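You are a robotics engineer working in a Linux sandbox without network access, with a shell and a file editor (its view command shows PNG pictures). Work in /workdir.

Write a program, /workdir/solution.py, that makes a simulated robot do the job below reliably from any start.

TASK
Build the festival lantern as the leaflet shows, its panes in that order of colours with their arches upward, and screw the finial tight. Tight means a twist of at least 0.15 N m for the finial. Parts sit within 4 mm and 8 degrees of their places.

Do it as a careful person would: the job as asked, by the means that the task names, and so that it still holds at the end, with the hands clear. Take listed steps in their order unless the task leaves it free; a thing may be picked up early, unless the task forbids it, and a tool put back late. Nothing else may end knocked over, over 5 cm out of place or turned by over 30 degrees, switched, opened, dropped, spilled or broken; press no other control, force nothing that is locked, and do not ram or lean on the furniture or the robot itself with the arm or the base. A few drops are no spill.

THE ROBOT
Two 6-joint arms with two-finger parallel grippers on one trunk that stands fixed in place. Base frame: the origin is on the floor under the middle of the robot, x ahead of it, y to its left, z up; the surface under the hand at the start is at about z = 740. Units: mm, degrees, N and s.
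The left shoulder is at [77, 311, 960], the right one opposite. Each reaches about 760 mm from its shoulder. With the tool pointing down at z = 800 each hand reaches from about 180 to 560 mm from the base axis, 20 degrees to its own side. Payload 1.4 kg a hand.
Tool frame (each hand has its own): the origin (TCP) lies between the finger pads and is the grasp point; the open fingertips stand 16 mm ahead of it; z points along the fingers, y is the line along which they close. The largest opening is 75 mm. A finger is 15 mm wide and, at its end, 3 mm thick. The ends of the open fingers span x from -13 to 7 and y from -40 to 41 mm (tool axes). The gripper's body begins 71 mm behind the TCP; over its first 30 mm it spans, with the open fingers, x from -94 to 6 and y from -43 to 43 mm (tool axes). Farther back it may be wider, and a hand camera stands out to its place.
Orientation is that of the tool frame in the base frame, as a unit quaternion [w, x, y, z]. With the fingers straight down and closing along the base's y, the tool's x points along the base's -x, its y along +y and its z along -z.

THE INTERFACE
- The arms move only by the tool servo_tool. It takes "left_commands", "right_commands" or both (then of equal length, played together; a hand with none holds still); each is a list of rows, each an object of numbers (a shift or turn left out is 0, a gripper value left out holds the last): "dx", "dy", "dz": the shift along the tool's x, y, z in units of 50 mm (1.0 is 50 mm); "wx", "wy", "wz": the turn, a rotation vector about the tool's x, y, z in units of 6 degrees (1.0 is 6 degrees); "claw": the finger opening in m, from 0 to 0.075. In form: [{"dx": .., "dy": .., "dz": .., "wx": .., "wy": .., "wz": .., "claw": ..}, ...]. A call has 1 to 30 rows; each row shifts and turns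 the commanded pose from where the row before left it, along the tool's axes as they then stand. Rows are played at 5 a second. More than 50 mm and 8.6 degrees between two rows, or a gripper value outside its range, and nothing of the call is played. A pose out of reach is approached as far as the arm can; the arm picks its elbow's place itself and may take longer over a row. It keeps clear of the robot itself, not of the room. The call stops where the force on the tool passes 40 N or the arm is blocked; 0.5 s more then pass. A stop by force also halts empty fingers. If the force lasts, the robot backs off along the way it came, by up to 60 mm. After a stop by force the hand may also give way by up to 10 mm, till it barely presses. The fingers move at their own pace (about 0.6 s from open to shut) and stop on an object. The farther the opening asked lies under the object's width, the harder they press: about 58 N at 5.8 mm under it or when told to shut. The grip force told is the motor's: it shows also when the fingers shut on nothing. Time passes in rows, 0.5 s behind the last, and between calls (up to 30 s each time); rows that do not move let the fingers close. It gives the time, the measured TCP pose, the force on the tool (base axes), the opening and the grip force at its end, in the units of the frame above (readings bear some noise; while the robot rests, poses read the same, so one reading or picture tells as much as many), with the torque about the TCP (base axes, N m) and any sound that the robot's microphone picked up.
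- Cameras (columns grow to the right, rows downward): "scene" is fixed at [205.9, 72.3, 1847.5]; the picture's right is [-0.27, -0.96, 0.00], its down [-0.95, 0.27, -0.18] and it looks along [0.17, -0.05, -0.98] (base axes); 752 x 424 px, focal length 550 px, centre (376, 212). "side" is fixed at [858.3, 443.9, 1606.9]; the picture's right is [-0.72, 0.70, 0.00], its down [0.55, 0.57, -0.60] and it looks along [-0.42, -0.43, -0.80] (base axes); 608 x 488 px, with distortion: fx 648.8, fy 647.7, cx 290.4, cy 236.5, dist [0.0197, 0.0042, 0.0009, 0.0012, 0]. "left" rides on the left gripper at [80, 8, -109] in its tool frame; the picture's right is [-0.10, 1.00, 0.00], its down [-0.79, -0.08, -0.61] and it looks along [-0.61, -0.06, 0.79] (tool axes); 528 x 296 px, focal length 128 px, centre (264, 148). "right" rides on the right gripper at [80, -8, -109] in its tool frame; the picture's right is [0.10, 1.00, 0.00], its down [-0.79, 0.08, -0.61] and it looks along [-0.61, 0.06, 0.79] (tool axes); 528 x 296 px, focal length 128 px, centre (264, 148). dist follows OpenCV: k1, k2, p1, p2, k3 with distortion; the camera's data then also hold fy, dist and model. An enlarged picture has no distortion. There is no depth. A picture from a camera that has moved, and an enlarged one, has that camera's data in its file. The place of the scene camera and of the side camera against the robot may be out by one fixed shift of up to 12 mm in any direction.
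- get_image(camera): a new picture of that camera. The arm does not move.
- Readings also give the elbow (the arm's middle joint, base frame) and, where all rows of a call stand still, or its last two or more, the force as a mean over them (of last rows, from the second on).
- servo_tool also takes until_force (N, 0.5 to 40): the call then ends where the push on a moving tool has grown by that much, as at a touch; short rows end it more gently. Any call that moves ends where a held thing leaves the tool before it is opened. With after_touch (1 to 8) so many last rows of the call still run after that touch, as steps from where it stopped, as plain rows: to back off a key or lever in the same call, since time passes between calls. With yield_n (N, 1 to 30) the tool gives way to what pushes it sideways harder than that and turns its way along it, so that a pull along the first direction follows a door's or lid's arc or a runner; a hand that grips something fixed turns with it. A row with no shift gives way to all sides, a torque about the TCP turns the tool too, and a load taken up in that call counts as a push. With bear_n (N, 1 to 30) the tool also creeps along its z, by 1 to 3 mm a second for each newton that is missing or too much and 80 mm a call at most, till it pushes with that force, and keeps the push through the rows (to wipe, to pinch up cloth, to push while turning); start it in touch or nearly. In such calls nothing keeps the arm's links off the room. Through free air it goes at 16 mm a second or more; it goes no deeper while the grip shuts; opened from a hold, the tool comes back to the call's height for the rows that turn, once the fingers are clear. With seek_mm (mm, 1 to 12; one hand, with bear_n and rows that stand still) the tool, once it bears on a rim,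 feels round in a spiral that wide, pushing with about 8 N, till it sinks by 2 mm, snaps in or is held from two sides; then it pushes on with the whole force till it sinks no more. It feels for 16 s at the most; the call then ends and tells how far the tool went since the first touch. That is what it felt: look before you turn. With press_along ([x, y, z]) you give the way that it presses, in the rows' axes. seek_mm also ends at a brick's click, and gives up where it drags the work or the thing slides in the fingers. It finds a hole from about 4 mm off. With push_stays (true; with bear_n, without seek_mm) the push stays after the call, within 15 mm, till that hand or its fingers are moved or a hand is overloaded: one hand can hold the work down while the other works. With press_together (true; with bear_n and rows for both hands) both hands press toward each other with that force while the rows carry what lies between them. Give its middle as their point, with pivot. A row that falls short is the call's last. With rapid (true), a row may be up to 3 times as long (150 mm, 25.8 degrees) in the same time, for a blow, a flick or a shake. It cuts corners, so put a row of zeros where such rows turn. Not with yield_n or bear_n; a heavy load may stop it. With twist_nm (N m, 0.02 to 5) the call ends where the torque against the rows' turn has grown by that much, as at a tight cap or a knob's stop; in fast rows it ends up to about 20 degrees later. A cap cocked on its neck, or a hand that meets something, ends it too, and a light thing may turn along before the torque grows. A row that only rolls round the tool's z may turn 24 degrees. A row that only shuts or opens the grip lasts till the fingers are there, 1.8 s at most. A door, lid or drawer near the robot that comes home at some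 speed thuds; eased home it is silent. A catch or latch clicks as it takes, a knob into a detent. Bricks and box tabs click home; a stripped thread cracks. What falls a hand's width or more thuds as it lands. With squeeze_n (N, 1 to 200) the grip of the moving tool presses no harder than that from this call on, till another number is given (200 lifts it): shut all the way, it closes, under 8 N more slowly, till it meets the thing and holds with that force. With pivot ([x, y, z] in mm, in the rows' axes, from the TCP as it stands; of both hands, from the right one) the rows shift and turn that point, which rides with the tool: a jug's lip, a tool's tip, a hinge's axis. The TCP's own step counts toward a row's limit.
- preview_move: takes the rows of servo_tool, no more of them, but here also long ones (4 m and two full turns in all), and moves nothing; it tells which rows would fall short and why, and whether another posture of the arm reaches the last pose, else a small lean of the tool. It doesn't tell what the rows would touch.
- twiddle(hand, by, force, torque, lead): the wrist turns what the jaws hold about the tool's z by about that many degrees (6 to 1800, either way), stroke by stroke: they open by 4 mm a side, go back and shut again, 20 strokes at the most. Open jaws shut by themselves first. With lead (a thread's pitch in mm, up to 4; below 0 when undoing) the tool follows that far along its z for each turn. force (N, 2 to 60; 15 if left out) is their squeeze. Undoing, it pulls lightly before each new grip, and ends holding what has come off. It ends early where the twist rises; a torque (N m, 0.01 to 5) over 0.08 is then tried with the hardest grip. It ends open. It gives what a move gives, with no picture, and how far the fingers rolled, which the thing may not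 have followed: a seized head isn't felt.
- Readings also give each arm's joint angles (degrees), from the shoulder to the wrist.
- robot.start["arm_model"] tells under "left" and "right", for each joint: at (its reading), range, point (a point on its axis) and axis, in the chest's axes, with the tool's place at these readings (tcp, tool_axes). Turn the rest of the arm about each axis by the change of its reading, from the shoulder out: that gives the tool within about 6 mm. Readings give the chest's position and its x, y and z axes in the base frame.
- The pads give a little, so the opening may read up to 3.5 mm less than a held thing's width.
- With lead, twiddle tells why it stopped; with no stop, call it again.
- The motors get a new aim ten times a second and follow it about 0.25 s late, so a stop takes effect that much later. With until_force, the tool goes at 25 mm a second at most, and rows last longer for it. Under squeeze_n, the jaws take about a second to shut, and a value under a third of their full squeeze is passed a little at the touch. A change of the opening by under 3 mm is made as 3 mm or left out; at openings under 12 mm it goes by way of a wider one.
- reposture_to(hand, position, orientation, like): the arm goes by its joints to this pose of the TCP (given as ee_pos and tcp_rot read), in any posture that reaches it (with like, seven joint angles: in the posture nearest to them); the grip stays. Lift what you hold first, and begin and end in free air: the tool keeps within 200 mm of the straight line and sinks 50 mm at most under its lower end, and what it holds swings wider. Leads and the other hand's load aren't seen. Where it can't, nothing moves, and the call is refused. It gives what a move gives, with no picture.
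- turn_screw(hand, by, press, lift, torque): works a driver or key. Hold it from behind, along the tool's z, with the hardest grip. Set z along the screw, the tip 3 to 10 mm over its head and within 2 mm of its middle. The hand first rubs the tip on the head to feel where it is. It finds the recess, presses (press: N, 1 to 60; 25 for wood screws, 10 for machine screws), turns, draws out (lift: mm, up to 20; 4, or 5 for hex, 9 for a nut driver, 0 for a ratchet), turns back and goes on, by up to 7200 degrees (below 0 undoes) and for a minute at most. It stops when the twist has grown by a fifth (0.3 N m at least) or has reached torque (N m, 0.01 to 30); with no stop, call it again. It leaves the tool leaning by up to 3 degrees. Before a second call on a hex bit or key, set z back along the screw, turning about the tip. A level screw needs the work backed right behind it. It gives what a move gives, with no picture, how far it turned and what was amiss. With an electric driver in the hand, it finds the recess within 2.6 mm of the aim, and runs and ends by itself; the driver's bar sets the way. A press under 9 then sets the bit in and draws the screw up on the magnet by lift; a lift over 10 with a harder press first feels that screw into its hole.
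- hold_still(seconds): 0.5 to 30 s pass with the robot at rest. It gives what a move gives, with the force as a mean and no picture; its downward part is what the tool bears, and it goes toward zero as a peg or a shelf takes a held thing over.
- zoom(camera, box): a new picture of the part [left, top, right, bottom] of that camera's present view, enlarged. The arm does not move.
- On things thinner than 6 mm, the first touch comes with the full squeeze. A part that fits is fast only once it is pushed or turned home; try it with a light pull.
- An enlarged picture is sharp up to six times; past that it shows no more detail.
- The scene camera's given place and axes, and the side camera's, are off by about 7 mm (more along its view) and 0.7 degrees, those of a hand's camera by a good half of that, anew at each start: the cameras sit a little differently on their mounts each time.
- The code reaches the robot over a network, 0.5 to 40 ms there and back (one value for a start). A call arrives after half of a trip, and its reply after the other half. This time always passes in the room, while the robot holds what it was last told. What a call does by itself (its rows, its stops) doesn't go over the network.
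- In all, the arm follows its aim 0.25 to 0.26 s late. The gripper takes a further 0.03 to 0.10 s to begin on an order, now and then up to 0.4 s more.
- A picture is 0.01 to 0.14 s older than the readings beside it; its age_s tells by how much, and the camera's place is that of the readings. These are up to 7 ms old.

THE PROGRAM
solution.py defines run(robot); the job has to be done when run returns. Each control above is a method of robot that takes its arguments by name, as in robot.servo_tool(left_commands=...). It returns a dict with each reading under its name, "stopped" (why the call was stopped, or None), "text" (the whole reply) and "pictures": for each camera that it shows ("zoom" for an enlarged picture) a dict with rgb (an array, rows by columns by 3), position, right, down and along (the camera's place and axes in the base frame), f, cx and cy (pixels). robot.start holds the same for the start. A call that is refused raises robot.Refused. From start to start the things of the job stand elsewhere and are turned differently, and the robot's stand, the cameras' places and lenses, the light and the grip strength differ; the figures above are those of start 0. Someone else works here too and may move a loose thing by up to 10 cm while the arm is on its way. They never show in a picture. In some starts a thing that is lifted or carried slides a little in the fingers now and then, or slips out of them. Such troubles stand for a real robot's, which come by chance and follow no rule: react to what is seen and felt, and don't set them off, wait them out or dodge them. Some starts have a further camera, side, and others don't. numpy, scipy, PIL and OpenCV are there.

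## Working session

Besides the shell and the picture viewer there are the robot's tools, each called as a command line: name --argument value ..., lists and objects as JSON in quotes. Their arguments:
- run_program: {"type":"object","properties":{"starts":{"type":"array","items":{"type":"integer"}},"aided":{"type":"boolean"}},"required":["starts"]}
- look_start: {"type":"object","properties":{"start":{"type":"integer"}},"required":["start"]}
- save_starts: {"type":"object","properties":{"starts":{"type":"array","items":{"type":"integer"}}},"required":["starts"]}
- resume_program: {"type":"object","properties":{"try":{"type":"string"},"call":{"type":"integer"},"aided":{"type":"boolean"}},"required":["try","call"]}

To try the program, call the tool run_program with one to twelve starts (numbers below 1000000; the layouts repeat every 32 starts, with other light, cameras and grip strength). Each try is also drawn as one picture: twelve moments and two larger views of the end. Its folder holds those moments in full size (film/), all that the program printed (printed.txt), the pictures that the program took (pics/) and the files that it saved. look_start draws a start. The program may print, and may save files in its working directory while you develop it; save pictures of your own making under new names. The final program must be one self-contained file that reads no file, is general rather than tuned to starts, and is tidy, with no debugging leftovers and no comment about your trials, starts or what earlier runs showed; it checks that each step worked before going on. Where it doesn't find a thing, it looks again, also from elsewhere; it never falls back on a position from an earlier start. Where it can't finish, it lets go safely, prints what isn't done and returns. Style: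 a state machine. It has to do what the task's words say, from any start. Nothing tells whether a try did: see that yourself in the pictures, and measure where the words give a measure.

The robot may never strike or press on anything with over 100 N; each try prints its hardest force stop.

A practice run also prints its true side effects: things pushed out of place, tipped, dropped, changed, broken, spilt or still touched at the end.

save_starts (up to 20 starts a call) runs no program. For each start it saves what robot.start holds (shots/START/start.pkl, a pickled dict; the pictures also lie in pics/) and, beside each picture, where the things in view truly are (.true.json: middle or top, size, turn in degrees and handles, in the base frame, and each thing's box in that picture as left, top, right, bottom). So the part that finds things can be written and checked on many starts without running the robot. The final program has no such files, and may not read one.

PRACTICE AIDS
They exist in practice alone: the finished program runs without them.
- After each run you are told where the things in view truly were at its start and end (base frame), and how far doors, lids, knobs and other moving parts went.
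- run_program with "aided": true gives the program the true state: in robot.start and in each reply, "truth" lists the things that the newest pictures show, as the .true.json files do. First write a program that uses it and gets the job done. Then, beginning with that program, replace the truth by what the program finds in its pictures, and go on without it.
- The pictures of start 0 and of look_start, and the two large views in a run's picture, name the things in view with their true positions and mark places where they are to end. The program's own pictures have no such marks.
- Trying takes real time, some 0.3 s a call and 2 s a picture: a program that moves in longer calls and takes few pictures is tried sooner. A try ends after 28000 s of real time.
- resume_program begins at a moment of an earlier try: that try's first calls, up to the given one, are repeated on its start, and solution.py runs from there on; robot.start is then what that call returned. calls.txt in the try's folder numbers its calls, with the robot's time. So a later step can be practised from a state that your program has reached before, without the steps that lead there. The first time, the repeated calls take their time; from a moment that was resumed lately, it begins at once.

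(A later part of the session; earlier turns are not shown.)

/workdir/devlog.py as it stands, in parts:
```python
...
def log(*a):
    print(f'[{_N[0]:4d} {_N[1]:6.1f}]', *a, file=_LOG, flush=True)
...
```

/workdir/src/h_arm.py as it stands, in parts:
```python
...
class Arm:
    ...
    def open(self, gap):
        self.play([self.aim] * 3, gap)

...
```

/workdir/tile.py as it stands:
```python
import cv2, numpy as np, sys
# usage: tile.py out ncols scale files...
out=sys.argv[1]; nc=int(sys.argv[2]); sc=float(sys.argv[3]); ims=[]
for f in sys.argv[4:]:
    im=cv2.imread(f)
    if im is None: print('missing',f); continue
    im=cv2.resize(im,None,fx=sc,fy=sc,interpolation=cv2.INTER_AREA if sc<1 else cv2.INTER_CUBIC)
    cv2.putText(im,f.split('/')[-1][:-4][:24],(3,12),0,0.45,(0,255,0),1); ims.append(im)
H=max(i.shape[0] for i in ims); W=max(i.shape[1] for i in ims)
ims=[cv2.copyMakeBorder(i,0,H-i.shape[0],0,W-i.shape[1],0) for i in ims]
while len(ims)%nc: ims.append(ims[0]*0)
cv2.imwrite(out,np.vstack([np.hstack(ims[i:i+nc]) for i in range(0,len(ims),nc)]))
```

```bash
cd /workdir; cat > fitlog.py <<'E'
import sys,re
for f in sys.argv[1:]:
    print('==',f); on=False; L=open(f+'/log.txt').read().split('\n')
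    for i,l in enumerate(L):
        if 'STATE fit' in l: on=True; print('-')
        if 'STATE choose' in l: on=False
        if on and ('est-true' in l or 'TEXT' in l or 'STOP' in l): print(re.sub(r' +',' ',re.sub(r'moved.*sup','sup',l))[:150])
        if on and 'play' in l and 'claw 30' in l: print('   ',re.sub(r' +',' ',L[i-4])[:130])
E
python3 fitlog.py runs/013_start1 runs/013_start2 runs/013_start4 runs/013_start6 runs/013_start7
```

```text
== runs/013_start1
-
[ 43 53.1] pillar [-96.96 145.16 15.07] ax[ 0.2 -0.23] | est-true [ 0.23 -0.06 0.07] tilt 0 sup 71/0.71
[ 50 57.0] pillar [-97.43 145.21 11.7 ] ax[0.26 0.06] | est-true [-0.19 0.27 -0.3 ] tilt 0 sup 66/0.72
    [ 47 56.3] play l n1 claw None tcp [-94.93 146.56 90.24] err [-0.59 0.05 3.69] 0.22 F [-0.1 -0.2 11.1] M [ 0.05 0.06 -0.01] gap 14
[ 54 60.4] pillar [-98.48 146.32 11.58] ax[ 0.73 -0.96] | est-true [12.2 -3.57 8.56] tilt 13 sup 2/0.02
[ 57 66.2] pillar [-99.5 146.87 11.49] ax[ 0.96 -1.42] | est-true [11.39 -3.44 8.47] tilt 13 sup 2/0.02
-
[ 83 93.8] pillar [ 1.16 -66.34 30.89] ax[0.02 0.4 ] | est-true [ 0.18 0.03 -0.11] tilt 0 sup 80/0.78
[ 96 102.1] pillar [ 0.66 -65.62 15.95] ax[ 2. -0.81] | est-true [ 0.51 -0.36 -0.09] tilt 2 sup 82/0.73
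    [ 93 101.2] play l n1 claw None tcp [ 2.5 -62.88 94.1 ] err [ 1.19 -1.09 4.13] 0.43 F [-0.7 0.5 6.4] M [0.09 0.08 0.02] gap 14.0
[ 100 105.2] pillar [ -2.49 -65.4 16.07] ax[0.07 0.04] | est-true [0.58 0.63 0.07] tilt 0 sup 97/0.82
[ 103 111.0] pillar [ -2.73 -65.36 16.27] ax[-0.05 0.23] | est-true [0.22 0.85 0.27] tilt 0 sup 101/0.82
-
[ 133 139.9] pillar [54.96 31.58 32.93] ax[0.11 0.18] | est-true [ 0.06 -0.25 -0.07] tilt 1 sup 78/0.76
[ 136 141.1] pillar [55.03 31.62 29.88] ax[0.19 0.04] | est-true [ 0.2 -0.34 -0.12] tilt 1 sup 71/0.72
[ 139 142.2] pillar [57.08 31.79 31.54] ax[-0.09 -0.02] | est-true [ 0. -0.23 -0.46] tilt 0 sup 73/0.73
[ 152 150.3] pillar [56.05 32.22 15.99] ax[ 1.11 -0.39] | est-true [ 0.08 -0.14 -0.02] tilt 1 sup 73/0.64
    [ 149 149.6] play l n1 claw None tcp [57.34 34.64 95.6 ] err [-0.24 -0.37 3.62] 0.18 F [-0.3 -0.6 4.6] M [0.01 0.06 0.01] gap 13.6
[ 156 153.5] pillar [52.73 32.57 14.99] ax[ 3.51 -0.33] | est-true [88.98 42.27 38.89] tilt 83 sup 7/0.06
[ 159 159.2] pillar [51.77 31.92 14.49] ax[4.01 0.55] | est-true [88.48 42.42 38.35] tilt 83 sup 8/0.07
== runs/013_start2
-
[ 44 52.0] pillar [56.81 33.15 31.88] ax[0.16 0.09] | est-true [-1.04 -0.77 -0.12] tilt 2 sup 91/0.82
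[ 57 60.4] pillar [57.4 33.22 16.43] ax[1.62 0.98] | est-true [-0.11 -0.88 -0.6 ] tilt 3 sup 99/0.73
    [ 54 59.6] play r n1 claw None tcp [56.33 31.99 94.36] err [ 2.1 -0.46 3.33] 0.51 F [-3. -0.7 5.4] M [-0.02 0.13 0.04] gap 14.0
[ 61 63.9] pillar [56.04 32.08 16.69] ax[1.35 3.68] | est-true [12.29 7.48 -4.44] tilt 15 sup 49/0.35
[ 64 69.8] pillar [56.25 32.1 16.54] ax[0.95 3.87] | est-true [12.13 7.68 -4.58] tilt 15 sup 48/0.33
-
[ 91 97.2] pillar [-57.57 -32.02 32.04] ax[-0.29 -0.1 ] | est-true [-0.84 -0.1 0.04] tilt 0 sup 80/0.80
[ 105 106.3] pillar [-57.21 -32.69 15.94] ax[2.43 0.94] | est-true [ 0.04 0.18 -1.12] tilt 3 sup 76/0.67
    [ 102 105.5] play r n1 claw None tcp [-56.45 -32.67 95.84] err [ 3.07 -0.12 5.05] 0.98 F [-2.8 -1.1 8. ] M [-0.03 0.07 0. ] gap 14
[ 109 109.7] pillar [-56.68 -31.94 15.4 ] ax[-3.23 -2.06] | est-true [ 3.33 2.15 -0.72] tilt 0 sup 88/0.74
[ 112 115.6] pillar [-57.14 -32.18 15.9 ] ax[-3.46 -2.37] | est-true [ 2.66 1.64 -0.24] tilt 0 sup 85/0.75
-
[ 138 141.4] pillar [-5.27 62.03 30.35] ax[-0.07 -0.23] | est-true [-0.34 -0.18 0.35] tilt 1 sup 92/0.83
[ 150 149.1] pillar [-4.77 62.48 16.67] ax[ 0.17 -0.19] | est-true [-0.61 -0.69 -0.33] tilt 1 sup 101/0.75
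    [ 147 148.4] play r n1 claw None tcp [-7.64 61.25 93.77] err [0.66 0.46 3.49] 0.03 F [-0.7 -0.5 3.7] M [-0.04 0.04 -0.02] gap 14.0
[ 154 152.5] pillar [-5.16 62.24 16.87] ax[-1.11 -0.8 ] | est-true [-1.18 -1.5 0.86] tilt 0 sup 115/0.87
[ 157 158.4] pillar [-5.15 62.16 16.99] ax[-1.29 -0.93] | est-true [-1.34 -1.7 0.97] tilt 0 sup 119/0.89
== runs/013_start4
-
[ 48 56.4] pillar [ 56.32 -31.33 29.55] ax[-0.15 -0.28] | est-true [ 0.19 0.41 -0.45] tilt 0 sup 83/0.79
[ 51 57.6] pillar [ 57.27 -31.92 30.33] ax[0.02 0.03] | est-true [ 0.29 0.11 -0.67] tilt 1 sup 86/0.80
[ 54 58.9] pillar [ 57.25 -32.2 30.3 ] ax[ 0.02 -0.03] | est-true [ 0.26 -0.23 -0.7 ] tilt 1 sup 83/0.76
[ 67 67.2] pillar [ 57.4 -32.71 16.77] ax[0.53 0.21] | est-true [-0.11 -0.51 -0.23] tilt 1 sup 86/0.69
    [ 64 66.5] play r n1 claw None tcp [ 55.29 -33.44 92.62] err [0.68 0.11 4.52] 0.27 F [-1.9 -0.9 5.9] M [-0.03 0.11 0.04] gap 13.8
[ 71 70.6] pillar [ 57.29 -32.92 16.32] ax[-0.75 -0.52] | est-true [-0.4 -0.4 0.32] tilt 0 sup 116/0.85
[ 74 76.5] pillar [ 57.3 -32.87 16.35] ax[-0.83 -0.61] | est-true [-0.47 -0.44 0.35] tilt 0 sup 119/0.85
-
[ 104 107.8] pillar [ -0.46 -65.71 33.88] ax[-0.27 -0.01] | est-true [ 0.29 0.28 -0.12] tilt 0 sup 66/0.76
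[ 118 116.8] pillar [ 0.49 -65. 15.89] ax[1.29 0.64] | est-true [ 0.68 0.6 -0.13] tilt 2 sup 71/0.76
    [ 115 116.1] play r n1 claw None tcp [ -2.24 -66.28 93.41] err [1.83 1.3 2.75] 0.89 F [-1.8 -1.4 6.3] M [-0.08 0.1 0.01] gap 14.1
[ 122 120.7] pillar [ 0.37 -65.61 15.66] ax[-0.05 -0.01] | est-true [ 0.32 0.39 -0.34] tilt 0 sup 91/0.88
[ 125 126.6] pillar [ 0.43 -65.43 15.64] ax[-0.2 -0.13] | est-true [ 0.25 0.46 -0.36] tilt 0 sup 93/0.86
-
[ 167 172.7] pillar [56.63 35.61 31.44] ax[ 0.22 -0.39] | est-true [-0.17 0.25 -0.56] tilt 1 sup 93/0.83
[ 170 174.0] pillar [56.87 33.89 29.94] ax[ 0.05 -0.08] | est-true [-0.08 0.81 -0.05] tilt 1 sup 91/0.82
[ 182 181.5] pillar [57.89 33.37 16.21] ax[ 0.42 -0.44] | est-true [ 0.28 0.96 -0.79] tilt 1 sup 109/0.82
    [ 179 180.8] play l n1 claw None tcp [55.75 34.95 94.36] err [ 0.92 -0.32 3.65] 0.24 F [-0.1 1.9 4.3] M [ 0.04 0.11 -0.02] gap 14.
[ 186 184.7] pillar [57.66 33.36 16.2 ] ax[-0.57 0.31] | est-true [0.13 0.64 0.19] tilt 0 sup 108/0.82
[ 189 190.5] pillar [57.59 33.43 16.41] ax[-0.74 0.41] | est-true [-0.1 0.82 0.4 ] tilt 0 sup 111/0.81
== runs/013_start6
-
[ 44 49.2] pillar [-1.36 65.46 30.9 ] ax[ 0.12 -0.15] | est-true [ 0.75 0.32 -1.1 ] tilt 0 sup 65/0.75
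[ 47 50.5] pillar [-0.32 64.99 31.05] ax[ 0.12 -0.01] | est-true [ 0.8 -0.02 -0.95] tilt 0 sup 69/0.78
[ 50 51.8] pillar [-0.25 65.18 30.51] ax[0.18 0.1 ] | est-true [ 0.92 0.27 -0.49] tilt 0 sup 64/0.75
[ 53 53.0] pillar [-0.4 66.3 29.76] ax[0.07 0.11] | est-true [ 0.66 0.4 -0.24] tilt 0 sup 64/0.73
[ 65 60.5] pillar [ 0.94 65.71 16.03] ax[-0.13 -0.04] | est-true [ 0.82 -0.33 -0.97] tilt 0 sup 62/0.68
    [ 62 59.8] play l n1 claw None tcp [-2.51 66.19 95.07] err [-0.01 -1.65 2.65] 0.16 F [-2.7 0.5 3. ] M [0.04 0.09 0. ] gap 13.9
[ 69 63.9] pillar [ 0.76 65.67 15.56] ax[-0.07 0.05] | est-true [ 0.7 -0.29 -0.44] tilt 0 sup 86/0.78
[ 72 69.8] pillar [ 0.74 65.72 15.58] ax[-0.15 0.09] | est-true [ 0.61 -0.2 -0.42] tilt 0 sup 89/0.78
-
[ 98 96.0] pillar [-58.77 -33.55 31.58] ax[0.47 0.13] | est-true [-0.34 0.57 -0.43] tilt 0 sup 55/0.72
[ 101 97.2] pillar [-57.32 -32.27 29.84] ax[ 0.11 -0.42] | est-true [-0.22 0.34 -0.16] tilt 1 sup 50/0.68
[ 113 104.6] pillar [-56.98 -32.42 16.47] ax[-0.14 -0.4 ] | est-true [-0.11 0.21 0.47] tilt 1 sup 56/0.71
    [ 110 103.9] play l n1 claw None tcp [-58.09 -32.25 94.55] err [-0.23 0.04 3.45] 0.10 F [-0.5 1. 7.6] M [0.03 0.08 0. ] gap 13.9
[ 117 107.8] pillar [-57.33 -32.32 17.17] ax[-0.09 0.38] | est-true [-0.41 1.03 1.17] tilt 0 sup 70/0.78
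[ 120 113.6] pillar [-57.39 -32.05 17.53] ax[-0.23 0.38] | est-true [-0.6 1.3 1.53] tilt 0 sup 76/0.78
-
[ 147 139.7] pillar [-57.74 32.15 30.3 ] ax[-0.16 0.21] | est-true [ 0.11 -0.65 -0.7 ] tilt 0 sup 65/0.71
[ 150 141.0] pillar [-56.67 31.97 30.48] ax[-0.35 0.12] | est-true [ 0.01 0.08 -0.52] tilt 0 sup 60/0.68
[ 153 142.3] pillar [-56.64 32.42 31.33] ax[-0.13 -0.14] | est-true [ 0.24 0.29 -0.67] tilt 0 sup 59/0.67
[ 166 150.4] pillar [-57.02 32.61 15.51] ax[ 0.49 -0.21] | est-true [ 0.43 -0.59 -0.49] tilt 0 sup 57/0.61
    [ 163 149.7] play l n1 claw None tcp [-59.39 34.67 93.46] err [0.36 0.38 3.01] 0.01 F [-1.1 1.4 8.2] M [0.07 0.1 0.01] gap 13.9
[ 170 153.7] pillar [-57.15 32.47 15.63] ax[ 0.08 -0.03] | est-true [-0.07 -0.56 -0.37] tilt 0 sup 94/0.82
[ 173 159.6] pillar [-57.07 32.69 15.79] ax[-0.13 -0.02] | est-true [-0.18 -0.33 -0.21] tilt 0 sup 96/0.83
== runs/013_start7
```

```bash
cd /workdir; for r in 008 009 010 011 012; do echo == $r; head -c 2500 runs/${r}_start0/printed.txt; done; cat r0.py; ls runs/012_start0 runs/012_start0/pics | head -50
```

```text
== 008
['stopped', 'text', 'time_s', 'left_ee_pos', 'left_tcp_rot', 'left_ft_force', 'left_torque', 'left_finger_gap', 'left_gripper_force', 'left_joint angles', 'left_elbow', 'right_ee_pos', 'right_tcp_rot', 'right_ft_force', 'right_torque', 'right_finger_gap', 'right_gripper_force', 'right_joint angles', 'right_elbow', 'chest position', 'chest axes', '2.31 times; it has an f, cx and cy of its own', 'pictures', 'arm_model']
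208.5 [522.5, -59.2, 846.8] [-0.2, -0.4, -0.1] 14.0 []
209.8 [522.0, -59.9, 846.6] [0.3, 0.0, -0.6] 30.0 []
211.0 [522.0, -60.0, 846.3] [1.3, 0.9, 0.6] 30.0 []
211.7 [521.4, -60.0, 851.1] [0.3, 0.0, -0.1] 30.0 []
212.4 [520.2, -61.3, 855.2] [-0.3, -0.3, -0.7] 30.0 []
213.1 [518.7, -62.2, 860.9] [0.7, 1.0, -1.0] 30.0 []
213.9 [517.2, -63.5, 866.6] [0.6, 0.0, 0.0] 30.0 []
214.6 [516.2, -65.0, 869.6] [0.7, 1.2, -1.1] 30.0 []
== 009
208.3 [522.5, -58.9, 847.2] [1.1, 0.5, 1.5] 14.3 8.5 []
209.2 [522.5, -59.3, 846.9] [0.2, 0.1, 1.4] 14.6 6.5 []
210.7 [516.8, -29.4, 862.3] [-0.6, 0.2, -1.1] 40.0 0.1 ['stops so far: 1, the hardest at 116 N', 'stopped in row 1 (right hand): the force on the tool passed its limit at 116 N (the readings are from after the stop); the commanded pose is now the measured one']
211.8 [516.5, -29.8, 862.0] [0.2, 0.2, 0.5] 40.0 0.1 ['heard: thud', 'stops so far: 1, the hardest at 116 N']
213.5 [515.1, -31.8, 859.7] [0.4, -0.8, -0.7] 21.0 0.1 ['stops so far: 1, the hardest at 116 N']
214.8 [515.0, -31.7, 859.7] [-0.5, -0.2, -0.2] 24.1 0.0 ['stops so far: 1, the hardest at 116 N']
215.7 [515.0, -32.2, 859.4] [-0.9, 0.8, 0.5] 30.2 0.0 ['stops so far: 1, the hardest at 116 N']
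216.8 [515.0, -32.2, 859.5] [-0.2, 0.5, -0.1] 30.2 0.1 ['stops so far: 1, the hardest at 116 N']
== 010
208.1 [522.7, -58.6, 846.1] [-2.7, -1.1, 1.0] 14.0 28.1 []
208.8 [523.3, -59.6, 845.4] [-3.6, -2.0, 7.1] 14.0 27.9 []
209.6 [525.8, -58.0, 845.3] [-2.9, -1.6, 7.4] 14.0 28.2 []
210.3 [526.5, -57.2, 844.5] [-5.3, -3.2, 12.7] 14.0 28.7 []
211.0 [526.8, -57.3, 843.6] [-7.6, -4.6, 17.1] 14.0 27.8 []
212.1 [526.4, -57.8, 847.2] [0.0, 0.4, -1.9] 14.0 28.0 []
213.0 [526.4, -60.3, 847.3] [1.3, 1.1, -0.3] 30.0 0.1 ['heard: thud']
214.2 [524.5, -60.2, 846.2] [0.1, -0.1, 0.0] 30.0 0.1 []
== 011
208.3 [522.7, -58.7, 848.9] [-0.2, 0.0, -0.3] [0.0, -0.02, 0.02] 14.0 []
209.2 [523.0, -59.7, 850.7] [0.7, 0.3, -0.2] [-0.02, -0.03, 0.02] 14.0 []
210.1 [523.2, -59.7, 852.1] [0.2, 0.1, -0.3] [0.0, 0.01, -0.04] 14.0 []
211.1 [523.2, -60.0, 852.3] [0.5, 0.4, -0.6] [0.02, 0.02, 0.02] 30.0 []
212.2 [523.3, -60.0, 852.4] [0.1, -0.4, 0.8] [0.01, -0.03, -0.03] 30.0 []
214.7 [523.3, -60.0, 852.4] [0.4, 0.0, 0.4] [-0.03, 0.01, -0.03] 30.0 []
== 012
208.3 [522.8, -58.7, 849.0] [-0.2, 0.0, -0.3] [0.0, -0.02, 0.02] 14.0 []
209.2 [522.8, -59.3, 849.9] [-0.2, -0.2, -0.1] [-0.02, -0.02, 0.02] 14.0 []
210.1 [523.1, -59.4, 852.0] [0.0, 0.2, 0.7] [0.04, 0.02, 0.04] 14.0 []
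211.1 [523.2, -59.3, 853.4] [0.8, 1.3, 0.4] [0.01, 0.02, 0.02] 30.0 ['heard: thud']
Traceback (most recent call last):
  File "solution.py", line 105, in run
    r=x.call('zoom',camera='right',box=[164,40,364,152]); ts.append(r['time_s']); time.sleep(0.02)
                                                                    ~^^^^^^^^^^
KeyError: 'time_s'
def run(robot):
    x=X(robot); h='right'
    def z(): x.call('zoom',camera='right',box=[194,30,334,108.5])
    def s(rows,**k):
        r=x.call('servo_tool',right_commands=rows,**k); print(r['time_s'],r['right_ee_pos'],r['right_ft_force'],r['right_torque'],r['right_finger_gap'],[l for l in r['text'].split('\n') if not l.startswith(('left','right','chest','time'))]); z()
    def mv(mm):
        d=x.pose(h)[1].T@np.array(mm,float); return dict(zip(('dx','dy','dz'),map(float,d/50)))
    def tw(a):
        d=x.pose(h)[1].T@np.array([0,0,a],float); return dict(zip(('wx','wy','wz'),map(float,d/6)))
    Z={'dx':0}
runs/012_start0:
calls.txt
film
film.png
pics
printed.txt
solution.py

runs/012_start0/pics:
259_zoom.json
259_zoom.png
261_zoom.json
261_zoom.png
263_zoom.json
263_zoom.png
265_zoom.json
265_zoom.png
267_zoom.json
267_zoom.png
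268_zoom.json
268_zoom.png
```

```bash
cd /workdir; python3 tile.py v/ej.png 4 0.7 runs/009_start0/pics/*zoom.png runs/011_start0/pics/*zoom.png 2>&1 | tail -2; ls runs/009_start0/pics runs/011_start0/pics | grep png | tr '\n' ' '
```

```text
259_zoom.png 260_zoom.png 262_zoom.png 264_zoom.png 266_zoom.png 268_zoom.png 270_zoom.png 272_zoom.png 274_zoom.png 276_zoom.png 259_zoom.png 261_zoom.png 263_zoom.png 265_zoom.png 267_zoom.png 269_zoom.png 271_zoom.png 
```

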